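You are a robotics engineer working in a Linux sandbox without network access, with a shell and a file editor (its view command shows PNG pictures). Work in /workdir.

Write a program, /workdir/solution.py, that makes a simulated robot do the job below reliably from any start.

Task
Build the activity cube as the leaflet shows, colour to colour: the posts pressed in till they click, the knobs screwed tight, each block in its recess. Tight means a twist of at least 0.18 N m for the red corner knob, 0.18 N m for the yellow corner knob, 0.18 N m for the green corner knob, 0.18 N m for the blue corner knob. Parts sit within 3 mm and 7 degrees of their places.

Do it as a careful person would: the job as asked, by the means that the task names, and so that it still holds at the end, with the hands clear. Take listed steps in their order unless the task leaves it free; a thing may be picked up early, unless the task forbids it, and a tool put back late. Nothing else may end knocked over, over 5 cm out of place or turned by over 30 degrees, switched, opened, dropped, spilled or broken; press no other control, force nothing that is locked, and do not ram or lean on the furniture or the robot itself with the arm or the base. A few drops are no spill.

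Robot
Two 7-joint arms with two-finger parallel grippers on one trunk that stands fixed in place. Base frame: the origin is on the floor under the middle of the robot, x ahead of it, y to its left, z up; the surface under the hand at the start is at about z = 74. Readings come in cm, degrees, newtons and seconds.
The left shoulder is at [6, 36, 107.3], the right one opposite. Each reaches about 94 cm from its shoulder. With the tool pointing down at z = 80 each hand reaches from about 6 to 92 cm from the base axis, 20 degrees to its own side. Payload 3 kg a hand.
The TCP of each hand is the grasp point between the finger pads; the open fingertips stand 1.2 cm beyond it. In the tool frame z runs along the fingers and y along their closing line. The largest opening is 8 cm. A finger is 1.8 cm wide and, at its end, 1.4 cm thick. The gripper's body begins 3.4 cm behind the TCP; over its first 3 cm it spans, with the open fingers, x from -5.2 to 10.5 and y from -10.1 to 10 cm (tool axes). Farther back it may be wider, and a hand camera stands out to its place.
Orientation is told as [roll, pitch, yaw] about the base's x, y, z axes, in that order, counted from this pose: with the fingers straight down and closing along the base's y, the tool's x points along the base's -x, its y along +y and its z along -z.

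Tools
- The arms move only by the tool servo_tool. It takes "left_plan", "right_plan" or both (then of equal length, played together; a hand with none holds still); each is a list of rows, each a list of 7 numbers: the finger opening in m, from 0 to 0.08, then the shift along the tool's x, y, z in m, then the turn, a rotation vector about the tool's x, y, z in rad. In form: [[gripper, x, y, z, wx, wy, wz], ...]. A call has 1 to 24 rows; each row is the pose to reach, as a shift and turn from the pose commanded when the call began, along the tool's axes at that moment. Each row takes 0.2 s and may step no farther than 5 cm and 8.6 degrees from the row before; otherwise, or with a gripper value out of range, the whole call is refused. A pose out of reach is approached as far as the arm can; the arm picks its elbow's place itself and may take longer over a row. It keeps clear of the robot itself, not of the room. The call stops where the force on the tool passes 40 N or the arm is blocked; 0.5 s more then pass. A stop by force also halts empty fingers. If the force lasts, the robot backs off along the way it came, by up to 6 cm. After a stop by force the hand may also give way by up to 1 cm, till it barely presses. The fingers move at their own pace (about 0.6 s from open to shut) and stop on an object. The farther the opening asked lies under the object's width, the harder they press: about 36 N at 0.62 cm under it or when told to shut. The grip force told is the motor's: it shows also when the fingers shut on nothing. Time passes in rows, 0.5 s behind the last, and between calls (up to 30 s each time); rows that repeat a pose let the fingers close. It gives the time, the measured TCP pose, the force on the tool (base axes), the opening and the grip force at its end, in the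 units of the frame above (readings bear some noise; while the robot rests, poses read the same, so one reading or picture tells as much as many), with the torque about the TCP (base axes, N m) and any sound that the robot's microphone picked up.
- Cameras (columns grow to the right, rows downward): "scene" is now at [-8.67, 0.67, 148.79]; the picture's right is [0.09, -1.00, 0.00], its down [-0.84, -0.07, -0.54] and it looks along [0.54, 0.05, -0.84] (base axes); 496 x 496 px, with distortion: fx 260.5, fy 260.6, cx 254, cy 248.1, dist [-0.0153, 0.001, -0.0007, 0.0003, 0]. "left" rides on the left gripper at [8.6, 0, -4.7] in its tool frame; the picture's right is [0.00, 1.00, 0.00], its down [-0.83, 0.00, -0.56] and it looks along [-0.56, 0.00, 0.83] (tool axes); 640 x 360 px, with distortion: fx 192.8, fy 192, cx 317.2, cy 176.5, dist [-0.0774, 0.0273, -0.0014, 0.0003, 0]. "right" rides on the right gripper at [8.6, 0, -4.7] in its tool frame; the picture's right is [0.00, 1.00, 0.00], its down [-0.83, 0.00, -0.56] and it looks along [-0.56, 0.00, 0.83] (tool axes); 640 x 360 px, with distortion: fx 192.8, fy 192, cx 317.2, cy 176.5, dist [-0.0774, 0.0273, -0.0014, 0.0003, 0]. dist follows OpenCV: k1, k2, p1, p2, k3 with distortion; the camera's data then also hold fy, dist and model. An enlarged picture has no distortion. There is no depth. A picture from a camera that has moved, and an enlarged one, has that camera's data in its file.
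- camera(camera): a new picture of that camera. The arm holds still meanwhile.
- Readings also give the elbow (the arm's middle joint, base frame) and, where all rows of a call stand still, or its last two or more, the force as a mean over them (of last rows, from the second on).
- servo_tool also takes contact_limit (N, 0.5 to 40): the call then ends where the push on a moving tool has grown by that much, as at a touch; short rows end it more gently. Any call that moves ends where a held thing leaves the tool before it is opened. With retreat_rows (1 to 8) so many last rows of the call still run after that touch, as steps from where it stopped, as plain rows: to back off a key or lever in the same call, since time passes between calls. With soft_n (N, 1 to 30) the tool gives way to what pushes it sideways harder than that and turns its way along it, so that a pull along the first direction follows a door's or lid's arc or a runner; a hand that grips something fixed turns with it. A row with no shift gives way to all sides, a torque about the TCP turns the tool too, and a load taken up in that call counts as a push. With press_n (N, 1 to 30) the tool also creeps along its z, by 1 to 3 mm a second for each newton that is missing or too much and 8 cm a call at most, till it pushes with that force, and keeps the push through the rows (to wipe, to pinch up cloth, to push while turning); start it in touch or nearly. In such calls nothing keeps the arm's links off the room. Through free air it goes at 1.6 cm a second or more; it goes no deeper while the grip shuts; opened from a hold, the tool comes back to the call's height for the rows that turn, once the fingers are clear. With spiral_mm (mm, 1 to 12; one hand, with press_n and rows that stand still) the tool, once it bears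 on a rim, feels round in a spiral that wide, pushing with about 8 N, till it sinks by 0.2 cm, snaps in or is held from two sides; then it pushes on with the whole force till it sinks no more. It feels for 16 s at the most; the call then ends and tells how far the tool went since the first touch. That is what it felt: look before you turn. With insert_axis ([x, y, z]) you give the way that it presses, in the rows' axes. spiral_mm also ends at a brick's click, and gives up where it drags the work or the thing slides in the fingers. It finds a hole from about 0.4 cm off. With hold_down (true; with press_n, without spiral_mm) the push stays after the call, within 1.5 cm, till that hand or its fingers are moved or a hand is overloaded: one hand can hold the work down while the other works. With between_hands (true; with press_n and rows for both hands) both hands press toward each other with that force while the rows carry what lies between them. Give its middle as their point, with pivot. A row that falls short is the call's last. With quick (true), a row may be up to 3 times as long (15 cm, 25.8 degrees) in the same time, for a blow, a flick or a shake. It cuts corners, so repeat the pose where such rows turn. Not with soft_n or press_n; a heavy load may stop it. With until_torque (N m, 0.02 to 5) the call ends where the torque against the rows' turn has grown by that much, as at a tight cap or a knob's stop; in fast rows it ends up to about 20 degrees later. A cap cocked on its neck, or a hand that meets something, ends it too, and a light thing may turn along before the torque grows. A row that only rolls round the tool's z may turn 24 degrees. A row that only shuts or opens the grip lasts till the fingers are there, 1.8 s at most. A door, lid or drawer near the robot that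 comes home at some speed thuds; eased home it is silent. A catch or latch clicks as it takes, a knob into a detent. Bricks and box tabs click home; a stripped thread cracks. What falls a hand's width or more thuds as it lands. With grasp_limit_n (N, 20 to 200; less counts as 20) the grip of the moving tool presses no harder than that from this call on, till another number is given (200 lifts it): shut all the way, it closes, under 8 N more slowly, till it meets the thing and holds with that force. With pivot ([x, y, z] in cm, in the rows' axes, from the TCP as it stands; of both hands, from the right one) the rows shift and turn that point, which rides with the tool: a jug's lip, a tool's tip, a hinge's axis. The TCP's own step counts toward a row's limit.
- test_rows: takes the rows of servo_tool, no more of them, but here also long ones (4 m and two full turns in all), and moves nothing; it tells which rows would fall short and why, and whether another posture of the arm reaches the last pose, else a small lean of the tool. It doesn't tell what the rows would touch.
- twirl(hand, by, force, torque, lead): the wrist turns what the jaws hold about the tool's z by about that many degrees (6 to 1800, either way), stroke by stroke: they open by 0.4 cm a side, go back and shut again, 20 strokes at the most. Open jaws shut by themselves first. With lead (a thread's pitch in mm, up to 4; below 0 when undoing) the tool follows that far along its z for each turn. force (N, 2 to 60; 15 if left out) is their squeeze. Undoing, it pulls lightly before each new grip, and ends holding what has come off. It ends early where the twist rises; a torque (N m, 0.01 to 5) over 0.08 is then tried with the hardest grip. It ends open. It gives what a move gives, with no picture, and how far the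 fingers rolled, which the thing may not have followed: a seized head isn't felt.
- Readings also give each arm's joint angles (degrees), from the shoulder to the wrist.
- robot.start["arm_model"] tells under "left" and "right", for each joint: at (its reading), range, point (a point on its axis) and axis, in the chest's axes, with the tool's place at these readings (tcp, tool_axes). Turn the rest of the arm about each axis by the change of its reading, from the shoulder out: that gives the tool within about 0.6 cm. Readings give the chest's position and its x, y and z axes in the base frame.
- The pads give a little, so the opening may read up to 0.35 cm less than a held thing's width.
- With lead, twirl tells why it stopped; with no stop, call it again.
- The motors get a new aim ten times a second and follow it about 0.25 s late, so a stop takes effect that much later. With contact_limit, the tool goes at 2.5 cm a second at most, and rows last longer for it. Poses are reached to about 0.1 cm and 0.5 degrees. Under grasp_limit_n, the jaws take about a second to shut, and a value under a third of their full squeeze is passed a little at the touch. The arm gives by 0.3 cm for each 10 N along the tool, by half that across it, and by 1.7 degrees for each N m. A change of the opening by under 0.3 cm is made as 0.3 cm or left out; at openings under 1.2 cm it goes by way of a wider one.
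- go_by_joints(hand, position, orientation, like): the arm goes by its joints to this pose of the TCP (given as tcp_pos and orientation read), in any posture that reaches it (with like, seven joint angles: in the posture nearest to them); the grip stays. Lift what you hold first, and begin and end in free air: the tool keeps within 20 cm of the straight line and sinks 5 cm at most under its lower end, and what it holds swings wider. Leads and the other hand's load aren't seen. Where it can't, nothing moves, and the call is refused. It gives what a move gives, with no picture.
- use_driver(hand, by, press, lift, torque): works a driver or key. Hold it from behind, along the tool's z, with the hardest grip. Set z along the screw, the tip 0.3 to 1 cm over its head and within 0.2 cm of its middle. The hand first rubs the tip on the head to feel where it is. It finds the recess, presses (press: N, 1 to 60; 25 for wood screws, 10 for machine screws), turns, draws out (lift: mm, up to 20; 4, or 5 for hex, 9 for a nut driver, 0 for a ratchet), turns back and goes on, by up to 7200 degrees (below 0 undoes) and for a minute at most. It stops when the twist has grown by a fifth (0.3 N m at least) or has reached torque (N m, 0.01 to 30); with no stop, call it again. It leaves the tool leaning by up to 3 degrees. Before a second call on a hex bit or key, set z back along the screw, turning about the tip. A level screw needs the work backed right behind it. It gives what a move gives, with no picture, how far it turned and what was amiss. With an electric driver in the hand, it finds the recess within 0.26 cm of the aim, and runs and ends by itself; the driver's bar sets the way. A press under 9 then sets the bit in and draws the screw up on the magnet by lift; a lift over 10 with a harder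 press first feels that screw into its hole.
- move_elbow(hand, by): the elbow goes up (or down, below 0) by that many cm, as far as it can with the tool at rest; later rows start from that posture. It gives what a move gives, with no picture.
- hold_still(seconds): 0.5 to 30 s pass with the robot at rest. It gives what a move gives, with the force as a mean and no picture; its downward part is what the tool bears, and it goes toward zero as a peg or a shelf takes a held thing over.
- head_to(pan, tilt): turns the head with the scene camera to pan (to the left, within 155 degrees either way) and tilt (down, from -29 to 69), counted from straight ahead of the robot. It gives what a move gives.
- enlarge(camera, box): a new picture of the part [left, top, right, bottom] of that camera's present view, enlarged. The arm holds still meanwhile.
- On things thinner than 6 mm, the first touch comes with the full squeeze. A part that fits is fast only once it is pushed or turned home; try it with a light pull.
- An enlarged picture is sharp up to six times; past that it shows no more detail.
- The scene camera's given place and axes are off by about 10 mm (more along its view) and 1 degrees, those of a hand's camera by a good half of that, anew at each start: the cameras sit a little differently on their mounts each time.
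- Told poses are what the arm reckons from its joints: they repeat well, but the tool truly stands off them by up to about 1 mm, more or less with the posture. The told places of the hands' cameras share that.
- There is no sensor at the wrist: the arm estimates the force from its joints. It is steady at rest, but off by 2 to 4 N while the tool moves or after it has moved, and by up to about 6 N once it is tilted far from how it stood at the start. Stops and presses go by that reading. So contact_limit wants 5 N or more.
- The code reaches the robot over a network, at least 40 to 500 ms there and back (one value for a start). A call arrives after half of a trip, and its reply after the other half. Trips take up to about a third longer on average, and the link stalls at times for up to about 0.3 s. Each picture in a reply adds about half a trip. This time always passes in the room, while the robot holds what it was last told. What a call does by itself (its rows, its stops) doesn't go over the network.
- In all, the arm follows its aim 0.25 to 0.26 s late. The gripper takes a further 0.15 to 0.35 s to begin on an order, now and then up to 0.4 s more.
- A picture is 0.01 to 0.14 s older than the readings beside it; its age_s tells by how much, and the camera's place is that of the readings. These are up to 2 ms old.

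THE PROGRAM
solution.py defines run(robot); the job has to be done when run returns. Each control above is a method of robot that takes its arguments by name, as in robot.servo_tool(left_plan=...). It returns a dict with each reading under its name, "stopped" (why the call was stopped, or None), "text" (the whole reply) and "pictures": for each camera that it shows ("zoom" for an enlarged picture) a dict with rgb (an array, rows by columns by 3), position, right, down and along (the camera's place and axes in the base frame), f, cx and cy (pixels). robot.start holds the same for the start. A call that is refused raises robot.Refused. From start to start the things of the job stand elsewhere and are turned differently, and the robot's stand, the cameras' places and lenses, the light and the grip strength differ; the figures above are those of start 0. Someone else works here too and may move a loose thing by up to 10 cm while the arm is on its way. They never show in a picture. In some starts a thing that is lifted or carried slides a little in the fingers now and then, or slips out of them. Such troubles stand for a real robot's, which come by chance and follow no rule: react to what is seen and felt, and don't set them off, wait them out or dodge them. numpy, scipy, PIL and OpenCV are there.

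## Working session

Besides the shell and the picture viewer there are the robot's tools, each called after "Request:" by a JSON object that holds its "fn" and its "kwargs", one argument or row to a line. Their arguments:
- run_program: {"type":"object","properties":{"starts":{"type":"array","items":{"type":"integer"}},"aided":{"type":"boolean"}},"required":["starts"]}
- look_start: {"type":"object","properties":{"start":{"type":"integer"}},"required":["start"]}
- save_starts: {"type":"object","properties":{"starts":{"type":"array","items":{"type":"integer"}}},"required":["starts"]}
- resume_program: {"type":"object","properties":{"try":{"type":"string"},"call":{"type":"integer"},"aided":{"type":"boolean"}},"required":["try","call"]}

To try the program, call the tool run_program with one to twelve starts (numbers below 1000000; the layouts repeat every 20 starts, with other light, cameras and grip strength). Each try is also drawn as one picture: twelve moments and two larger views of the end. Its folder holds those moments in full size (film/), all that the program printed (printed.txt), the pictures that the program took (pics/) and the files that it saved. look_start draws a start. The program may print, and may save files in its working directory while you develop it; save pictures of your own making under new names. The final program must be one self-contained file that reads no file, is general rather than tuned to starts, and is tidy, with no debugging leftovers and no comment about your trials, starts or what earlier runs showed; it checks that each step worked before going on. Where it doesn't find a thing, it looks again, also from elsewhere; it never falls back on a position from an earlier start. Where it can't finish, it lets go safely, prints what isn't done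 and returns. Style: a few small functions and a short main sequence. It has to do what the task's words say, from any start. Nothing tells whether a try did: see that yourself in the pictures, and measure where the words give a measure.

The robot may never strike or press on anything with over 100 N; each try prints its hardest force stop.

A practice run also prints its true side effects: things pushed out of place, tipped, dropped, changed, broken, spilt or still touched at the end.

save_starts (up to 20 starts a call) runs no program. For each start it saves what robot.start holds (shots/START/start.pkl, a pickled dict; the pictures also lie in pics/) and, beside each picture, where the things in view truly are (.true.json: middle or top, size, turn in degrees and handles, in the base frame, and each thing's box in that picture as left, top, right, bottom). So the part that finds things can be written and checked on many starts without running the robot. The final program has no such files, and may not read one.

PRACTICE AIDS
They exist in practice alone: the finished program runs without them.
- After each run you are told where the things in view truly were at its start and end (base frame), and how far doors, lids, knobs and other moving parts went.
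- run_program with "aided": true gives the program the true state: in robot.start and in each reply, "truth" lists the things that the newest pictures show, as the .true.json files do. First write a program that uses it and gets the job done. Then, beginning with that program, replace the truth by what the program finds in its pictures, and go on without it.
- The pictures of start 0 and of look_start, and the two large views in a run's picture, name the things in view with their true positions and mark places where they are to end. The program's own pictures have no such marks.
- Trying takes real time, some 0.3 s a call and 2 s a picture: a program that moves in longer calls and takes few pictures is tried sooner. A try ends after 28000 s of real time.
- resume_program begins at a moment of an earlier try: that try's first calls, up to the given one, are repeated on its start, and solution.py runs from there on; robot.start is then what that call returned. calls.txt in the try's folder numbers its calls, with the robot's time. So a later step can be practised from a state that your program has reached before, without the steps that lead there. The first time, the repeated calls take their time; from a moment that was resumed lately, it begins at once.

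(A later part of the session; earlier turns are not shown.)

Request:
{"fn": "run_program", "kwargs": {
  "starts": [72,73,76,77,78,79,80,81,86,87],
  "aided": true
}}

```text
start 72: the program ran to its end; ended at 2464 s after 963 calls; force stops 1, the hardest at 40 N; side effects: none; picture: runs/045_start72/film.png
truly, at the start (base frame, cm): cube base middle [51.9, -2.8, 75.0], turned -90.0 degrees; orange sun panel middle [53.9, -24.8, 78.6], turned -90.0 degrees; purple star panel middle [41.5, -24.8, 78.6], turned -90.0 degrees; teal raindrop panel middle [60.1, -24.8, 78.6], turned -90.0 degrees; pink heart panel middle [47.7, -24.8, 78.6], turned -90.0 degrees; cube lid middle [54.4, 23.7, 76.4], turned -90.0 degrees; red round block middle [40.5, 20.8, 75.9], turned -90.0 degrees; blue square block middle [40.5, 32.4, 75.9], turned -90.0 degrees; green triangle block middle [40.3, 27.1, 75.9], turned -60.0 degrees; yellow hexagon block middle [40.5, 15.0, 75.9], turned -90.0 degrees; red corner post middle [47.7, -35.3, 80.4], turned -90.0 degrees; red corner knob middle [53.9, -41.1, 75.4], turned -135.0 degrees; yellow corner post middle [60.1, -35.3, 80.4], turned -90.0 degrees; yellow corner knob middle [41.5, -41.1, 75.4], turned -135.0 degrees; green corner post middle [41.5, -35.3, 80.4], turned -90.0 degrees; green corner knob middle [60.1, -41.1, 75.4], turned -135.0 degrees
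truly, at the end (base frame, cm): cube base middle [51.9, -2.8, 75.0], turned -91.0 degrees; orange sun panel middle [45.0, -2.6, 80.2], turned -91.0 degrees; purple star panel middle [51.7, -9.5, 80.2], turned 179.0 degrees; teal raindrop panel middle [58.7, -3.0, 80.2], turned -91.0 degrees; pink heart panel middle [52.0, 4.1, 80.2], turned 179.0 degrees; cube lid middle [52.0, -2.7, 86.5], turned -91.0 degrees; red round block middle [46.9, -2.6, 86.6], turned -6.0 degrees; blue square block middle [51.9, -7.8, 86.6], turned -91.0 degrees; green triangle block middle [56.4, -2.5, 86.6], turned -61.0 degrees; yellow hexagon block middle [52.1, 2.2, 86.6], turned -92.0 degrees; red corner post middle [45.2, 4.2, 80.9], turned -91.0 degrees; red corner knob middle [45.2, 4.2, 86.9], turned -163.0 degrees; yellow corner post middle [45.0, -9.4, 80.9], turned -91.0 degrees; yellow corner knob middle [45.0, -9.4, 86.9], turned -139.0 degrees; green corner post middle [58.6, -9.7, 80.9], turned -91.0 degrees; green corner knob middle [58.6, -9.7, 86.9], turned -115.0 degrees
cpu 41

start 73: the program ran to its end; ended at 1172 s after 715 calls; force stops 0; side effects: none; picture: runs/045_start73/film.png
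truly, at the start (base frame, cm): cube base middle [61.5, 8.9, 75.0], turned -96.0 degrees; orange sun panel middle [64.6, -14.2, 78.6], turned -90.0 degrees; purple star panel middle [52.2, -14.2, 78.6], turned -90.0 degrees; teal raindrop panel middle [70.8, -14.2, 78.6], turned -90.0 degrees; pink heart panel middle [58.4, -14.2, 78.6], turned -90.0 degrees; cube lid middle [64.7, 35.6, 76.4], turned -88.0 degrees; red round block middle [50.8, 32.3, 75.9], turned -88.0 degrees; blue square block middle [50.5, 43.9, 75.9], turned -88.0 degrees; green triangle block middle [50.4, 38.6, 75.9], turned -58.0 degrees; yellow hexagon block middle [51.0, 26.5, 75.9], turned -88.0 degrees; red corner post middle [58.4, -24.7, 80.4], turned -90.0 degrees; red corner knob middle [64.6, -30.5, 75.4], turned -135.0 degrees; yellow corner post middle [70.8, -24.7, 80.4], turned -90.0 degrees; yellow corner knob middle [52.2, -30.5, 75.4], turned -135.0 degrees; green corner post middle [52.2, -24.7, 80.4], turned -90.0 degrees; green corner knob middle [70.8, -30.5, 75.4], turned -135.0 degrees
truly, at the end (base frame, cm): cube base middle [56.7, 9.2, 75.0], turned -96.0 degrees; orange sun panel middle [50.0, 9.8, 80.2], turned -96.0 degrees; purple star panel middle [56.0, 2.4, 80.2], turned 174.0 degrees; teal raindrop panel middle [63.5, 8.4, 80.2], turned -96.0 degrees; pink heart panel middle [57.4, 15.9, 80.2], turned 174.0 degrees; cube lid middle [56.8, 9.1, 86.5], turned -96.0 degrees; red round block middle [50.9, 32.3, 75.9], turned -88.0 degrees; blue square block middle [50.5, 43.9, 75.9], turned -88.0 degrees; green triangle block middle [50.4, 38.6, 75.9], turned -58.0 degrees; yellow hexagon block middle [51.0, 26.5, 75.9], turned -88.0 degrees; red corner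 post middle [50.7, 16.6, 80.9], turned -96.0 degrees; red corner knob middle [67.5, -30.1, 75.4], turned -136.0 degrees; yellow corner post middle [49.2, 3.1, 80.9], turned -96.0 degrees; yellow corner knob middle [52.4, -32.2, 75.4], turned -134.0 degrees; green corner post middle [62.8, 1.7, 80.9], turned -96.0 degrees; green corner knob middle [70.8, -29.2, 75.4], turned -138.0 degrees
894 green knob Setback: the fingers did not close on it
963 green knob Setback: the fingers did not close on it
1030 green knob Setback: the fingers did not close on it
1094 green knob Setback: the fingers did not close on it
1164 green knob Setback: the fingers did not close on it
1165 green knob Stopped, as the fingers did not close on it. Not done: green knob, yellow knob, red knob, yellow block, green block, blue block, red block
cpu 29

start 76: the program ran to its end; ended at 2361 s after 1064 calls; force stops 0; side effects: none; picture: runs/045_start76/film.png
truly, at the start (base frame, cm): cube base middle [62.1, 1.2, 75.0], turned -93.0 degrees; orange sun panel middle [64.5, -21.3, 78.6], turned -90.0 degrees; purple star panel middle [52.1, -21.3, 78.6], turned -90.0 degrees; teal raindrop panel middle [70.7, -21.3, 78.6], turned -90.0 degrees; pink heart panel middle [58.3, -21.3, 78.6], turned -90.0 degrees; cube lid middle [65.0, 27.2, 76.4], turned -90.0 degrees; red round block middle [51.1, 24.3, 75.9], turned -90.0 degrees; blue square block middle [51.1, 35.9, 75.9], turned -90.0 degrees; green triangle block middle [50.9, 30.6, 75.9], turned -60.0 degrees; yellow hexagon block middle [51.1, 18.5, 75.9], turned -90.0 degrees; red corner post middle [58.3, -31.8, 80.4], turned -90.0 degrees; red corner knob middle [64.5, -37.6, 75.4], turned -135.0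 degrees; yellow corner post middle [70.7, -31.8, 80.4], turned -90.0 degrees; yellow corner knob middle [52.1, -37.6, 75.4], turned -135.0 degrees; green corner post middle [52.1, -31.8, 80.4], turned -90.0 degrees; green corner knob middle [70.7, -37.6, 75.4], turned -135.0 degrees
truly, at the end (base frame, cm): cube base middle [60.3, 0.6, 75.0], turned -101.0 degrees; orange sun panel middle [53.6, 1.8, 80.2], turned -100.0 degrees; purple star panel middle [59.1, -6.1, 80.2], turned 169.0 degrees; teal raindrop panel middle [67.0, -0.6, 80.2], turned -100.0 degrees; pink heart panel middle [61.6, 7.3, 80.2], turned 170.0 degrees; cube lid middle [60.3, 0.6, 86.5], turned -101.0 degrees; red round block middle [50.5, 23.3, 75.9], turned -104.0 degrees; blue square block middle [61.2, -3.8, 87.3], turned -42.0 degrees; green triangle block middle [64.7, 0.3, 86.6], turned -71.0 degrees; yellow hexagon block middle [61.3, 5.5, 86.6], turned -101.0 degrees; red corner post middle [54.8, 8.5, 80.9], turned -101.0 degrees; red corner knob middle [54.8, 8.5, 86.9], turned -158.0 degrees; yellow corner post middle [52.4, -4.8, 80.9], turned -101.0 degrees; yellow corner knob middle [52.4, -4.8, 86.9], turned -157.0 degrees; green corner post middle [65.7, -7.3, 80.9], turned -101.0 degrees; green corner knob middle [65.7, -7.3, 86.9], turned -155.0 degrees
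2302 blue block Setback: it does not go into its place
2337 blue block Setback: the hand finds no way to it
2343 blue block Setback: it is not to be seen
2343 blue block Setback: it is not to be seen
2343 blue block Setback: it is not to be seen
2343 blue block Setback: it is not to be seen
2343 blue block Stopped, as it is not to be seen. Not done: blue block, red block
cpu 53

start 77: the program ran to its end; ended at 2532 s after 1042 calls; force stops 0; side effects: none; picture: runs/045_start77/film.png
truly, at the start (base frame, cm): cube base middle [62.5, 7.8, 75.0], turned -90.0 degrees; orange sun panel middle [64.6, -14.2, 78.6], turned -90.0 degrees; purple star panel middle [52.2, -14.2, 78.6], turned -90.0 degrees; teal raindrop panel middle [70.8, -14.2, 78.6], turned -90.0 degrees; pink heart panel middle [58.4, -14.2, 78.6], turned -90.0 degrees; cube lid middle [64.4, 34.9, 76.4], turned -90.0 degrees; red round block middle [50.5, 31.8, 75.9], turned -90.0 degrees; blue square block middle [50.4, 43.4, 75.9], turned -90.0 degrees; green triangle block middle [50.2, 38.1, 75.9], turned -60.0 degrees; yellow hexagon block middle [50.5, 26.0, 75.9], turned -90.0 degrees; red corner post middle [58.4, -24.7, 80.4], turned -90.0 degrees; red corner knob middle [64.6, -30.5, 75.4], turned -135.0 degrees; yellow corner post middle [70.8, -24.7, 80.4], turned -90.0 degrees; yellow corner knob middle [52.2, -30.5, 75.4], turned -135.0 degrees; green corner post middle [52.2, -24.7, 80.4], turned -90.0 degrees; green corner knob middle [70.8, -30.5, 75.4], turned -135.0 degrees
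truly, at the end (base frame, cm): cube base middle [57.3, 8.0, 75.0], turned -90.0 degrees; orange sun panel middle [50.5, 8.0, 80.2], turned -90.0 degrees; purple star panel middle [57.2, 1.2, 80.2], turned 180.0 degrees; teal raindrop panel middle [64.1, 7.9, 80.2], turned -90.0 degrees; pink heart panel middle [57.4, 14.8, 80.2], turned 180.0 degrees; cube lid middle [57.3, 7.9, 86.5], turned -90.0 degrees; red round block middle [52.3, 7.9, 86.6], turned -5.0 degrees; blue square block middle [57.3, 2.9, 86.6], turned -90.0 degrees; green triangle block middle [61.7, 8.4, 86.6], turned -60.0 degrees; yellow hexagon block middle [57.3, 12.9, 86.6], turned -30.0 degrees; red corner post middle [50.5, 14.8, 80.9], turned -90.0 degrees; red corner knob middle [50.5, 14.8, 86.9], turned -166.0 degrees; yellow corner post middle [50.5, 1.2, 80.9], turned -90.0 degrees; yellow corner knob middle [50.5, 1.2, 86.9], turned -141.0 degrees; green corner post middle [64.1, 1.1, 80.9], turned -91.0 degrees; green corner knob middle [64.1, 1.1, 86.9], turned -154.0 degrees
cpu 43

start 78: the program ran to its end; ended at 2013 s after 953 calls; force stops 0; side effects: none; picture: runs/045_start78/film.png
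truly, at the start (base frame, cm): cube base middle [59.0, 4.2, 75.0], turned -90.0 degrees; orange sun panel middle [61.0, -17.8, 78.6], turned -90.0 degrees; purple star panel middle [48.6, -17.8, 78.6], turned -90.0 degrees; teal raindrop panel middle [67.2, -17.8, 78.6], turned -90.0 degrees; pink heart panel middle [54.8, -17.8, 78.6], turned -90.0 degrees; cube lid middle [61.5, 30.8, 76.4], turned -90.0 degrees; red round block middle [47.6, 27.9, 75.9], turned -90.0 degrees; blue square block middle [47.6, 39.5, 75.9], turned -90.0 degrees; green triangle block middle [47.3, 34.1, 75.9], turned -60.0 degrees; yellow hexagon block middle [47.6, 22.1, 75.9], turned -90.0 degrees; red corner post middle [54.8, -28.3, 80.4], turned -90.0 degrees; red corner knob middle [61.0, -34.1, 75.4], turned -135.0 degrees; yellow corner post middle [67.2, -28.3, 80.4], turned -90.0 degrees; yellow corner knob middle [48.6, -34.1, 75.4], turned -135.0 degrees; green corner post middle [48.6, -28.3, 80.4], turned -90.0 degrees; green corner knob middle [67.2, -34.1, 75.4], turned -135.0 degrees
truly, at the end (base frame, cm): cube base middle [58.8, 4.1, 75.0], turned -90.0 degrees; orange sun panel middle [52.1, 4.0, 80.2], turned -90.0 degrees; purple star panel middle [58.9, -2.7, 80.2], turned -179.0 degrees; teal raindrop panel middle [65.7, 4.2, 80.2], turned -90.0 degrees; pink heart panel middle [58.7, 10.9, 80.2], turned -179.0 degrees; cube lid middle [58.9, 4.1, 86.5], turned -90.0 degrees; red round block middle [54.0, 4.1, 86.6], turned -21.0 degrees; blue square block middle [59.0, -0.9, 86.6], turned -90.0 degrees; green triangle block middle [63.5, 3.7, 86.6], turned 61.0 degrees; yellow hexagon block middle [58.9, 9.0, 86.6], turned -89.0 degrees; red corner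 post middle [52.0, 10.8, 80.9], turned -90.0 degrees; red corner knob middle [52.0, 10.8, 86.9], turned -148.0 degrees; yellow corner post middle [52.1, -2.8, 80.9], turned -89.0 degrees; yellow corner knob middle [52.1, -2.8, 86.9], turned -148.0 degrees; green corner post middle [65.7, -2.6, 80.9], turned -90.0 degrees; green corner knob middle [65.7, -2.6, 86.9], turned -144.0 degrees
cpu 38

start 79: the program ran to its end; ended at 2409 s after 963 calls; force stops 1, the hardest at 40 N; side effects: none; picture: runs/045_start79/film.png
truly, at the start (base frame, cm): cube base middle [59.0, 4.3, 75.0], turned -90.0 degrees; orange sun panel middle [61.0, -17.8, 78.6], turned -90.0 degrees; purple star panel middle [48.6, -17.8, 78.6], turned -90.0 degrees; teal raindrop panel middle [67.2, -17.8, 78.6], turned -90.0 degrees; pink heart panel middle [54.8, -17.8, 78.6], turned -90.0 degrees; cube lid middle [61.5, 30.8, 76.4], turned -90.0 degrees; red round block middle [47.6, 27.9, 75.9], turned -90.0 degrees; blue square block middle [47.6, 39.5, 75.9], turned -90.0 degrees; green triangle block middle [47.3, 34.1, 75.9], turned -60.0 degrees; yellow hexagon block middle [47.6, 22.1, 75.9], turned -90.0 degrees; red corner post middle [54.8, -28.3, 80.4], turned -90.0 degrees; red corner knob middle [61.0, -34.1, 75.4], turned -135.0 degrees; yellow corner post middle [67.2, -28.3, 80.4], turned -90.0 degrees; yellow corner knob middle [48.6, -34.1, 75.4], turned -135.0 degrees; green corner post middle [48.6, -28.3, 80.4], turned -90.0 degrees; green corner knob middle [67.2, -34.1, 75.4], turned -135.0 degrees
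truly, at the end (base frame, cm): cube base middle [58.6, 4.3, 75.0], turned -90.0 degrees; orange sun panel middle [51.7, 4.3, 80.2], turned -90.0 degrees; purple star panel middle [58.5, -2.4, 80.2], turned -180.0 degrees; teal raindrop panel middle [65.4, 4.4, 80.2], turned -90.0 degrees; pink heart panel middle [58.5, 11.1, 80.2], turned 180.0 degrees; cube lid middle [58.6, 4.4, 86.5], turned -90.0 degrees; red round block middle [53.6, 4.3, 86.6], turned -2.0 degrees; blue square block middle [58.6, -0.7, 86.6], turned -90.0 degrees; green triangle block middle [63.8, 4.4, 86.6], turned -179.0 degrees; yellow hexagon block middle [58.6, 9.4, 86.6], turned -91.0 degrees; red corner post middle [51.8, 11.1, 80.9], turned -90.0 degrees; red corner knob middle [51.8, 11.1, 86.9], turned -156.0 degrees; yellow corner post middle [51.7, -2.5, 80.9], turned -90.0 degrees; yellow corner knob middle [51.7, -2.5, 86.9], turned -142.0 degrees; green corner post middle [65.3, -2.5, 80.9], turned -90.0 degrees; green corner knob middle [65.3, -2.5, 86.9], turned -139.0 degrees
setup failed it is no longer where it was
cpu 38

start 80: the program ran to its end; ended at 2561 s after 990 calls; force stops 0; side effects: none; picture: runs/045_start80/film.png
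truly, at the start (base frame, cm): cube base middle [44.6, 6.8, 75.0], turned -90.0 degrees; orange sun panel middle [46.9, -17.8, 78.6], turned -90.0 degrees; purple star panel middle [34.5, -17.8, 78.6], turned -90.0 degrees; teal raindrop panel middle [53.1, -17.8, 78.6], turned -90.0 degrees; pink heart panel middle [40.7, -17.8, 78.6], turned -90.0 degrees; cube lid middle [47.2, 33.3, 76.4], turned -92.0 degrees; red round block middle [33.2, 30.8, 75.9], turned -92.0 degrees; blue square block middle [33.5, 42.4, 75.9], turned -92.0 degrees; green triangle block middle [33.1, 37.1, 75.9], turned -62.0 degrees; yellow hexagon block middle [33.0, 25.0, 75.9], turned -92.0 degrees; red corner post middle [40.7, -28.3, 80.4], turned -90.0 degrees; red corner knob middle [46.9, -34.1, 75.4], turned -135.0 degrees; yellow corner post middle [53.1, -28.3, 80.4], turned -90.0 degrees; yellow corner knob middle [34.5, -34.1, 75.4], turned -135.0 degrees; green corner post middle [34.5, -28.3, 80.4], turned -90.0 degrees; green corner knob middle [53.1, -34.1, 75.4], turned -135.0 degrees
truly, at the end (base frame, cm): cube base middle [44.0, 6.7, 75.0], turned -93.0 degrees; orange sun panel middle [37.2, 7.0, 80.2], turned -93.0 degrees; purple star panel middle [43.7, -0.1, 80.2], turned 177.0 degrees; teal raindrop panel middle [50.8, 6.4, 80.2], turned -93.0 degrees; pink heart panel middle [44.3, 13.6, 80.2], turned 177.0 degrees; cube lid middle [44.0, 6.7, 86.5], turned -93.0 degrees; red round block middle [39.0, 7.0, 86.6], turned -12.0 degrees; blue square block middle [43.8, 1.7, 86.6], turned -94.0 degrees; green triangle block middle [48.4, 6.1, 86.6], turned 57.0 degrees; yellow hexagon block middle [44.4, 11.7, 86.6], turned -93.0 degrees; red corner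 post middle [37.5, 13.8, 80.9], turned -93.0 degrees; red corner knob middle [37.5, 13.8, 86.9], turned -148.0 degrees; yellow corner post middle [36.9, 0.3, 80.9], turned -93.0 degrees; yellow corner knob middle [36.9, 0.3, 86.9], turned -147.0 degrees; green corner post middle [50.5, -0.4, 80.9], turned -93.0 degrees; green corner knob middle [50.5, -0.4, 86.9], turned -142.0 degrees
setup failed it is no longer where it was
cpu 40

start 81: the program ran to its end; ended at 2130 s after 985 calls; force stops 5, the hardest at 131 N; side effects: none; picture: runs/045_start81/film.png
truly, at the start (base frame, cm): cube base middle [55.0, 2.1, 75.0], turned -86.0 degrees; orange sun panel middle [56.8, -20.9, 78.6], turned -90.0 degrees; purple star panel middle [44.4, -20.9, 78.6], turned -90.0 degrees; teal raindrop panel middle [63.0, -20.9, 78.6], turned -90.0 degrees; pink heart panel middle [50.6, -20.9, 78.6], turned -90.0 degrees; cube lid middle [57.9, 29.0, 76.4], turned -90.0 degrees; red round block middle [44.0, 26.2, 75.9], turned -90.0 degrees; blue square block middle [44.0, 37.8, 75.9], turned -90.0 degrees; green triangle block middle [43.7, 32.5, 75.9], turned -60.0 degrees; yellow hexagon block middle [43.9, 20.4, 75.9], turned -90.0 degrees; red corner post middle [50.6, -31.4, 80.4], turned -90.0 degrees; red corner knob middle [56.8, -37.2, 75.4], turned -135.0 degrees; yellow corner post middle [63.0, -31.4, 80.4], turned -90.0 degrees; yellow corner knob middle [44.4, -37.2, 75.4], turned -135.0 degrees; green corner post middle [44.4, -31.4, 80.4], turned -90.0 degrees; green corner knob middle [63.0, -37.2, 75.4], turned -135.0 degrees
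truly, at the end (base frame, cm): cube base middle [54.6, 1.7, 75.0], turned -87.0 degrees; orange sun panel middle [47.8, 1.4, 80.2], turned -88.0 degrees; purple star panel middle [55.0, -5.0, 80.2], turned -177.0 degrees; teal raindrop panel middle [61.4, 1.9, 80.2], turned -88.0 degrees; pink heart panel middle [54.3, 8.5, 80.2], turned -178.0 degrees; cube lid middle [54.7, 1.7, 86.5], turned -88.0 degrees; red round block middle [45.2, 14.8, 75.9], turned -81.0 degrees; blue square block middle [55.0, -3.3, 86.6], turned -88.0 degrees; green triangle block middle [59.0, 2.5, 86.6], turned -58.0 degrees; yellow hexagon block middle [54.5, 6.8, 86.6], turned -148.0 degrees; red corner post middle [47.5, 8.2, 80.9], turned -88.0 degrees; red corner knob middle [47.5, 8.2, 86.9], turned -141.0 degrees; yellow corner post middle [48.1, -5.4, 80.9], turned -87.0 degrees; yellow corner knob middle [48.1, -5.4, 86.9], turned -147.0 degrees; green corner post middle [61.7, -4.8, 80.9], turned -87.0 degrees; green corner knob middle [61.7, -4.8, 86.9], turned -142.0 degrees
2061 red block Setback: the arm was stopped on its way: stopped in row 3 (left hand): the force on the tool passed its limit at 111 N (the readings are from after the stop); the commanded pose is now the measured one
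2078 red block Setback: the arm was stopped on its way: stopped in row 3 (left hand): the force on the tool passed its limit at 108 N (the readings are from after the stop); the commanded pose is now the measured one
2093 red block Setback: the arm was stopped on its way: stopped in row 3 (left hand): the force on the tool passed its limit at 102 N (the readings are from after the stop); the commanded pose is now the measured one
2107 red block Setback: the arm was stopped on its way: stopped in row 3 (left hand): the force on the tool passed its limit at 131 N (the readings are from after the stop); the commanded pose is now the measured one
2122 red block Setback: the arm was stopped on its way: stopped in row 3 (left hand): the force on the tool passed its limit at 67 N (the readings are from after the stop); the commanded pose is now the measured one
2124 red block Stopped, as the arm was stopped on its way: stopped in row 3 (left hand): the force on the tool passed its limit at 67 N (the readings are from after the stop); the commanded pose is now the measured one. Not done: red block
cpu 41

start 86: the program ran to its end; ended at 2154 s after 985 calls; force stops 0; side effects: none; picture: runs/045_start86/film.png
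truly, at the start (base frame, cm): cube base middle [59.5, 0.6, 75.0], turned -84.0 degrees; orange sun panel middle [61.0, -24.8, 78.6], turned -90.0 degrees; purple star panel middle [48.6, -24.8, 78.6], turned -90.0 degrees; teal raindrop panel middle [67.2, -24.8, 78.6], turned -90.0 degrees; pink heart panel middle [54.8, -24.8, 78.6], turned -90.0 degrees; cube lid middle [61.5, 27.4, 76.4], turned -89.0 degrees; red round block middle [47.6, 24.3, 75.9], turned -89.0 degrees; blue square block middle [47.4, 35.9, 75.9], turned -89.0 degrees; green triangle block middle [47.2, 30.5, 75.9], turned -59.0 degrees; yellow hexagon block middle [47.7, 18.5, 75.9], turned -89.0 degrees; red corner post middle [54.8, -35.3, 80.4], turned -90.0 degrees; red corner knob middle [61.0, -41.1, 75.4], turned -135.0 degrees; yellow corner post middle [67.2, -35.3, 80.4], turned -90.0 degrees; yellow corner knob middle [48.6, -41.1, 75.4], turned -135.0 degrees; green corner post middle [48.6, -35.3, 80.4], turned -90.0 degrees; green corner knob middle [67.2, -41.1, 75.4], turned -135.0 degrees
truly, at the end (base frame, cm): cube base middle [59.5, 0.7, 75.0], turned -85.0 degrees; orange sun panel middle [52.7, 0.0, 80.2], turned -85.0 degrees; purple star panel middle [60.1, -6.1, 80.2], turned -175.0 degrees; teal raindrop panel middle [66.3, 1.3, 80.2], turned -85.0 degrees; pink heart panel middle [58.9, 7.5, 80.2], turned -175.0 degrees; cube lid middle [59.5, 0.7, 86.5], turned -85.0 degrees; red round block middle [54.5, 0.3, 86.6], turned -25.0 degrees; blue square block middle [59.9, -4.3, 86.6], turned -84.0 degrees; green triangle block middle [63.9, 1.7, 86.6], turned -54.0 degrees; yellow hexagon block middle [59.0, 5.8, 86.6], turned -84.0 degrees; red corner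 post middle [52.1, 6.8, 80.9], turned -85.0 degrees; red corner knob middle [52.1, 6.8, 86.9], turned -153.0 degrees; yellow corner post middle [53.3, -6.7, 80.9], turned -85.0 degrees; yellow corner knob middle [53.3, -6.7, 86.9], turned -141.0 degrees; green corner post middle [66.9, -5.5, 80.9], turned -85.0 degrees; green corner knob middle [66.9, -5.5, 86.9], turned -136.0 degrees
cpu 41

start 87: the program ran to its end; ended at 2379 s after 957 calls; force stops 0; side effects: none; picture: runs/045_start87/film.png
truly, at the start (base frame, cm): cube base middle [60.6, 3.3, 75.0], turned -66.0 degrees; orange sun panel middle [64.5, -21.3, 78.6], turned -90.0 degrees; purple star panel middle [52.1, -21.3, 78.6], turned -90.0 degrees; teal raindrop panel middle [70.7, -21.3, 78.6], turned -90.0 degrees; pink heart panel middle [58.3, -21.3, 78.6], turned -90.0 degrees; cube lid middle [64.9, 30.6, 76.4], turned -92.0 degrees; red round block middle [50.9, 28.1, 75.9], turned -92.0 degrees; blue square block middle [51.2, 39.7, 75.9], turned -92.0 degrees; green triangle block middle [50.8, 34.4, 75.9], turned -62.0 degrees; yellow hexagon block middle [50.7, 22.3, 75.9], turned -92.0 degrees; red corner post middle [58.3, -31.8, 80.4], turned -90.0 degrees; red corner knob middle [64.5, -37.6, 75.4], turned -135.0 degrees; yellow corner post middle [70.7, -31.8, 80.4], turned -90.0 degrees; yellow corner knob middle [52.1, -37.6, 75.4], turned -135.0 degrees; green corner post middle [52.1, -31.8, 80.4], turned -90.0 degrees; green corner knob middle [70.7, -37.6, 75.4], turned -135.0 degrees
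truly, at the end (base frame, cm): cube base middle [60.3, 2.9, 75.0], turned -65.0 degrees; orange sun panel middle [54.1, 0.1, 80.2], turned -65.0 degrees; purple star panel middle [63.1, -3.2, 80.2], turned -155.0 degrees; teal raindrop panel middle [66.4, 5.7, 80.2], turned -65.0 degrees; pink heart panel middle [57.4, 9.1, 80.2], turned -155.0 degrees; cube lid middle [60.3, 2.9, 86.5], turned -65.0 degrees; red round block middle [55.7, 0.8, 86.6], turned -7.0 degrees; blue square block middle [62.4, -1.6, 86.6], turned -64.0 degrees; green triangle block middle [64.1, 5.1, 86.6], turned -36.0 degrees; yellow hexagon block middle [58.2, 7.5, 86.6], turned -126.0 degrees; red corner post middle [51.2, 6.3, 80.9], turned -65.0 degrees; red corner knob middle [51.2, 6.3, 86.9], turned -162.0 degrees; yellow corner post middle [56.9, -6.1, 80.9], turned -65.0 degrees; yellow corner knob middle [56.9, -6.1, 86.9], turned -171.0 degrees; green corner post middle [69.3, -0.4, 80.9], turned -66.0 degrees; green corner knob middle [69.3, -0.4, 86.9], turned -168.0 degrees
cpu 41
```

```bash
cd /workdir; sed -n '/=  blue block call/,$p' runs/045_start81/log.txt | grep -v ' 0.0$' | sed -n '/red block/,$p' | cut -c1-190 | head -50
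```

```text
2048 =  red block call 916
2049   l servo  [45.18, 14.87, 99.99] [0.1, 0.2, -55.4] F [-0.1, -0.7, -0.4] w 4.54  
2052   l servo  [42.1, 45.05, 104.89] [-0.3, 0.0, -0.2] F [0.6, -0.3, -1.1] w 4.54  
2053 . l go_by {'position': [42, 45, 105], 'orientation': [0, 0, 0], 'like': [14, -30, 0, 152, 0, 58, 14]} [41.99, 45.07, 104.99] [-0.3, 0.0, -0.2] F [0.6, -1.0, -0.7] w 4.54  
2053   fit likeliest 473 [ 45.35  14.73  74.4  -11.66] d [-0.04 -0.07  0.    0.    0.   -0.41] 0.98
2053    likeliest Head [ 45.35  14.73 -11.66]
2057   l servo  [45.53, 14.83, 91.88] [0.4, 0.2, -56.5] F [-0.6, 0.9, -1.6] w 4.54  
2059   l servo  [45.27, 14.64, 85.93] [-0.3, 0.0, -56.5] F [-2.0, 1.4, -2.0] w 4.54  
2059   fit sight 474 [ 45.34  14.84  74.4  -62.26] d [-0.09  0.04  0.    0.    0.    0.02] 1.0
2060   l servo  [45.31, 14.82, 85.96] [0.2, -0.3, -62.5] F [-1.7, 0.7, -1.3] w 4.54  
2061 ! l servo  [45.33, 14.93, 81.42] [-0.1, 0.1, -62.4] F [-0.7, 1.5, 0.3] w 4.54 stopped in row 3 (left hand): the force on the tool passed its limit at 111 N (the readings are from after 
2061 !! Setback: the arm was stopped on its way: stopped in row 3 (left hand): the force on the tool passed its limit at 111 N (the readings are from after the stop); the commanded pose is n
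2063   l servo  [45.36, 14.89, 81.45] [-0.3, 0.4, -62.4] F [0.1, 0.3, 0.6] w 5.94  
2063 =  red block call 929
2066   l servo  [45.29, 14.76, 99.87] [-0.2, 0.6, -62.4] F [-0.7, 1.3, -1.2] w 5.94  
2068   l servo  [41.96, 45.08, 104.98] [-0.2, -0.2, 0.1] F [0.0, -0.8, -1.6] w 5.94  
2070 . l go_by {'position': [42, 45, 105], 'orientation': [0, 0, 0], 'like': [14, -30, 0, 152, 0, 58, 14]} [41.99, 44.96, 104.97] [-0.1, -0.2, 0.1] F [-0.4, -1.0, -1.9] w 5.94  
2070   fit likeliest 475 [ 45.35  14.74  74.4  -11.7 ] d [-0.04 -0.07  0.    0.    0.   -0.45] 0.98
2070    likeliest Head [ 45.35  14.74 -11.7 ]
2074   l servo  [45.27, 14.86, 91.96] [-0.1, 0.3, -56.5] F [-1.4, -0.3, -1.5] w 4.54  
2076   l servo  [45.35, 14.61, 86.04] [0.0, -0.3, -57.1] F [-0.6, -0.4, -2.4] w 4.54  
2076   fit sight 476 [ 45.34  14.86  74.4  -61.32] d [ 0.06 -0.04  0.    0.    0.    1.  ] 0.99
2077   l servo  [45.33, 14.93, 86.02] [0.2, 0.2, -61.2] F [-0.8, -1.1, -2.0] w 4.54  
2078 ! l servo  [45.3, 14.84, 81.4] [-0.1, -0.4, -61.3] F [2.5, 1.4, -0.5] w 4.54 stopped in row 3 (left hand): the force on the tool passed its limit at 108 N (the readings are from after t
2078 !! Setback: the arm was stopped on its way: stopped in row 3 (left hand): the force on the tool passed its limit at 108 N (the readings are from after the stop); the commanded pose is n
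2080   l servo  [45.31, 14.82, 81.38] [-0.2, -0.3, -61.3] F [2.1, 0.6, 1.5] w 5.94  
2080 =  red block call 942
2082   l servo  [45.32, 14.75, 100.04] [-0.2, -0.2, -61.3] F [0.1, -2.0, -2.9] w 5.94  
2085   l servo  [41.98, 44.94, 105.09] [0.3, -0.1, -0.1] F [1.4, -0.2, -0.3] w 5.94  
2086 . l go_by {'position': [42, 45, 105], 'orientation': [0, 0, 0], 'like': [14, -30, 0, 152, 0, 58, 14]} [42.01, 44.93, 105.05] [-0.1, -0.1, -0.1] F [-0.5, -0.9, 0.2] w 5.94  
2086   fit likeliest 477 [ 45.35  14.74  74.4  -12.29] d [-0.04 -0.07  0.    0.    0.   -1.04] 0.98
2086    likeliest Head [ 45.35  14.74 -12.29]
2089   l servo  [45.32, 14.77, 91.87] [0.1, 0.2, -57.2] F [-0.9, -0.5, -0.2] w 4.54  
2091   l servo  [45.41, 14.85, 86.06] [-0.3, -0.1, -57.2] F [0.0, 1.3, -1.4] w 4.54  
2091   fit sight 478 [ 45.34  14.84  74.4  -62.55] d [ 0.08 -0.05  0.    0.    0.    0.37] 1.0
2092   l servo  [45.35, 14.83, 86.06] [0.3, 0.0, -62.7] F [1.0, 1.6, -1.8] w 4.54  
2093 ! l servo  [45.29, 14.81, 81.41] [0.2, -0.3, -62.7] F [1.5, -0.8, -1.4] w 4.54 stopped in row 3 (left hand): the force on the tool passed its limit at 102 N (the readings are from after
2093 !! Setback: the arm was stopped on its way: stopped in row 3 (left hand): the force on the tool passed its limit at 102 N (the readings are from after the stop); the commanded pose is n
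2095   l servo  [45.3, 14.79, 81.44] [0.0, 0.3, -62.7] F [0.7, -0.6, -0.2] w 5.94  
2095 =  red block call 955
2096   l servo  [45.25, 14.83, 99.95] [0.2, 0.2, -62.6] F [0.7, 0.5, -4.0] w 5.94  
2099   l servo  [41.98, 45.05, 104.97] [0.0, 0.0, 0.1] F [1.9, 0.7, -2.2] w 5.94  
2100 . l go_by {'position': [42, 45, 105], 'orientation': [0, 0, 0], 'like': [14, -30, 0, 152, 0, 58, 14]} [42.02, 45.0, 104.98] [0.0, 0.0, 0.1] F [2.1, -0.2, -1.0] w 5.94  
2100   fit likeliest 479 [ 45.36  14.74  74.4  -11.05] d [-0.03 -0.06  0.    0.    0.    0.2 ] 0.98
2100    likeliest Head [ 45.36  14.74 -11.05]
2103   l servo  [45.25, 14.67, 92.05] [0.1, 0.3, -56.4] F [0.8, 1.3, -1.8] w 4.54  
2104   l servo  [45.43, 14.78, 85.97] [-0.2, -0.3, -55.7] F [-0.6, 1.2, -0.9] w 4.54  
2104   fit sight 480 [ 45.33  14.84  74.4  -61.13] d [-0.1   0.02  0.    0.    0.    0.54] 1.0
2106   l servo  [45.32, 14.87, 85.97] [0.1, 0.2, -61.1] F [-0.1, 0.5, -2.3] w 4.54  
2107 ! l servo  [45.35, 14.84, 81.43] [0.0, -0.2, -61.2] F [0.5, 1.4, -1.4] w 4.54 stopped in row 3 (left hand): the force on the tool passed its limit at 131 N (the readings are from after 
```

```bash
cd /workdir && for s in 72 73 76 77 78 79 80 81 86 87; do echo "== $s"; grep -E "=  hem|passed its limit" runs/045_start$s/log.txt | cut -c1-150 | grep -v '!!'; done
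```

```text
== 72
 736 =  hem blue knob red gap 0.66 dy 1.49 wanted [ 50.83 -39.6 ] got [ 50.77 -39.56  89.93]
1134 =  hem green knob red gap 1.16 dy 0.79 wanted [ 57.75 -40.26] got [ 57.81 -40.29  90.83]
1423 =  hem yellow knob end rim wanted [ 39.58 -39.45] got [ 39.61 -39.48  43.32]
1520 ! r servo {'contact_limit': 10} [39.69, -39.56, 77.24] [0.0, -0.1, 0.2] F [1.4, -3.3, 0.1] w 4.22 stopped in row 5 (right hand): the force on the
1802 =  hem red knob wall wanted [ 53.9  -39.14] got [ 53.87 -39.29  45.85]
2099 =  hem yellow block red gap 0.42 at -64 wanted [42.05 17.29] got [  42.     17.28 -120.02]
2206 =  hem green block blue gap 0.83 at -48 wanted [43.26 29.18] got [  43.15   29.28 -119.69]
2327 =  hem blue block red gap 0.64 at -85 wanted [40.79 16.7 ] got None
== 73
 572 =  hem blue knob red gap 0.45 dy 0.65 wanted [ 61.57 -29.83] got [ 61.48 -29.87  45.23]
 834 =  hem green knob red gap 1.12 dy 1.52 wanted [ 70.82 -27.44] got [ 70.9  -27.68  90.31]
== 76
 591 =  hem blue knob red gap 0.33 dy 1.43 wanted [ 61.78 -36.17] got [ 61.74 -36.19  90.24]
 951 =  hem green knob red gap 0.60 dy 0.22 wanted [ 68.   -37.36] got [ 68.22 -37.38  90.62]
1313 =  hem yellow knob end rim wanted [ 50.02 -36.21] got [ 50.11 -36.24  45.89]
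1677 =  hem red knob wall wanted [ 64.86 -35.54] got [ 64.82 -35.53  90.15]
1954 =  hem yellow block red gap 0.93 at -39 wanted [54.45 21.44] got [  54.32   21.31 -119.87]
2054 =  hem green block blue gap 0.65 at -25 wanted [54.71 34.01] got [  54.64   33.93 -120.44]
2133 =  hem blue block red gap 0.84 at -56 wanted [53.43 20.57] got None
== 77
 733 =  hem blue knob yellow gap 0.89 dy 0.81 wanted [ 55.45 -29.78] got [ 55.52 -29.77  52.58]
1112 =  hem green knob red gap 0.77 dy -0.19 wanted [ 67.86 -30.75] got [ 68.   -30.73  89.55]
1497 =  hem yellow knob end rim wanted [ 49.95 -29.67] got [ 50.31 -29.72  90.46]
1876 =  hem red knob wall wanted [ 64.48 -28.57] got [ 64.48 -28.68  91.66]
2173 =  hem yellow block red gap 1.06 at -86 wanted [50.95 27.36] got [  51.01   27.19 -119.27]
2280 =  hem green block blue gap 1.13 at -92 wanted [50.33 38.88] got [  50.37   38.88 -119.71]
2400 =  hem blue block red gap 0.42 at -18 wanted [54.25 30.64] got None
== 78
 532 =  hem blue knob red gap 0.92 dy -0.11 wanted [ 57.47 -34.25] got [ 57.34 -34.27  90.84]
 874 =  hem green knob red gap 0.85 dy 1.14 wanted [ 64.68 -33.05] got [ 64.84 -33.05  90.11]
1233 =  hem yellow knob red gap 0.75 dy 0.13 wanted [ 57.89 -33.98] got None
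1505 =  hem red knob wall wanted [ 61.38 -34.74] got [ 61.37 -34.66  90.61]
1754 =  hem yellow block red gap 0.95 at -60 wanted [49.87 24.2 ] got [  49.75   24.16 -119.74]
1845 =  hem green block red gap 0.93 at -27 wanted [51.67 26.11] got [  51.98   27.28 -119.02]
1918 =  hem blue block red gap 0.69 at -63 wanted [49.62 24.44] got None
== 79
 666 =  hem blue knob yellow gap 0.48 dy 1.48 wanted [ 51.3  -32.71] got [ 51.46 -32.62  90.8 ]
1044 =  hem green knob red gap 0.60 dy 1.54 wanted [ 63.75 -32.5 ] got [ 63.79 -32.48  45.94]
1423 =  hem yellow knob red gap 0.89 dy 0.53 wanted [ 57.49 -33.46] got [ 53.84 -33.72  46.1 ]
1707 =  hem red knob wall wanted [ 61.1  -32.01] got [ 61.14 -32.01  56.65]
2038 =  hem yellow block red gap 0.72 at -48 wanted [50.45 24.72] got [  50.34   24.39 -119.91]
2145 ! l servo {'press_n': 4} [47.52, 27.88, 78.62] [0.0, -0.1, -90.2] F [0.5, 1.2, 0.6] w 0.88 stopped in row 9 (left hand): the force on the tool pa
2152 =  hem green block red gap 0.54 at -94 wanted [47.35 23.81] got None
== 80
 701 =  hem blue knob red gap 1.17 dy 0.75 wanted [ 42.89 -33.27] got [ 42.89 -33.26  90.14]
1081 =  hem green knob red gap 1.05 dy 1.55 wanted [ 50.26 -32.42] got [ 50.34 -32.37  90.77]
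1510 =  hem yellow knob red gap 1.14 dy 1.06 wanted [ 43.13 -32.85] got [ 42.98 -32.85  91.21]
1911 =  hem red knob wall wanted [ 46.99 -31.94] got [ 47.05 -32.04  88.56]
2207 =  hem yellow block red gap 0.93 at -62 wanted [35.12 26.87] got [  34.97   26.87 -121.37]
2308 =  hem green block red gap 1.18 at -23 wanted [37.29 28.89] got None
== 81
 551 =  hem blue knob red gap 0.34 dy -0.05 wanted [ 53.86 -37.28] got [ 53.73 -37.22  90.  ]
 887 =  hem green knob red gap 0.42 dy 0.10 wanted [ 60.2 -37.2] got [ 60.25 -37.19  89.44]
1277 =  hem yellow knob red gap 0.77 dy 0.91 wanted [ 53.76 -36.35] got None
1566 =  hem red knob wall wanted [ 57.13 -37.83] got [ 57.08 -37.84  45.46]
1834 =  hem yellow block red gap 0.63 at -98 wanted [43.56 22.31] got [  43.71   22.26 -120.61]
1913 =  hem green block red gap 0.46 at -83 wanted [44.58 22.47] got [  44.86   27.29 -124.38]
1989 =  hem blue block red gap 0.80 at -87 wanted [44.83 17.28] got None
2061 ! l servo  [45.33, 14.93, 81.42] [-0.1, 0.1, -62.4] F [-0.7, 1.5, 0.3] w 4.54 stopped in row 3 (left hand): the force on the tool passed its limi
2078 ! l servo  [45.3, 14.84, 81.4] [-0.1, -0.4, -61.3] F [2.5, 1.4, -0.5] w 4.54 stopped in row 3 (left hand): the force on the tool passed its limit
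2093 ! l servo  [45.29, 14.81, 81.41] [0.2, -0.3, -62.7] F [1.5, -0.8, -1.4] w 4.54 stopped in row 3 (left hand): the force on the tool passed its lim
2107 ! l servo  [45.35, 14.84, 81.43] [0.0, -0.2, -61.2] F [0.5, 1.4, -1.4] w 4.54 stopped in row 3 (left hand): the force on the tool passed its limi
2122 ! l servo  [45.24, 14.93, 81.47] [-0.1, 0.3, -61.0] F [0.5, 0.8, -2.0] w 4.54 stopped in row 3 (left hand): the force on the tool passed its limi
== 86
 579 =  hem blue knob red gap 1.10 dy 0.76 wanted [ 57.52 -40.4 ] got [ 57.15 -40.5   90.89]
 916 =  hem green knob red gap 0.65 dy 0.04 wanted [ 64.78 -41.1 ] got [ 64.78 -41.1   90.52]
1260 =  hem yellow knob red gap 0.56 dy 0.61 wanted [ 58.4  -40.54] got None
1573 =  hem red knob wall wanted [ 61.59 -41.79] got [ 61.54 -41.62  90.33]
1867 =  hem yellow block red gap 0.80 at -100 wanted [46.91 20.26] got [  46.96   20.11 -119.26]
1951 =  hem green block blue gap 1.01 at -35 wanted [51.04 33.47] got [  51.     33.39 -118.92]
2046 =  hem blue block red gap 0.46 at -65 wanted [49.24 20.96] got None
== 87
 717 =  hem blue knob red gap 0.99 dy 1.53 wanted [ 60.92 -36.08] got [ 60.91 -36.09  90.3 ]
1105 =  hem green knob red gap 1.07 dy 0.96 wanted [ 68.16 -36.66] got [ 68.16 -36.75  89.89]
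1483 =  hem yellow knob red gap 0.37 dy 1.87 wanted [ 62.22 -35.7 ] got [ 56.79 -36.61  72.81]
1757 =  hem red knob wall wanted [ 64.72 -35.58] got [ 64.77 -35.66  90.16]
2046 =  hem yellow block red gap 0.79 at -94 wanted [50.62 23.78] got [  50.63   23.74 -121.91]
2149 =  hem green block red gap 0.69 at -32 wanted [54.38 25.78] got [  54.47   27.15 -121.4 ]
2246 =  hem blue block red gap 0.51 at -22 wanted [54.6  26.45] got None
```

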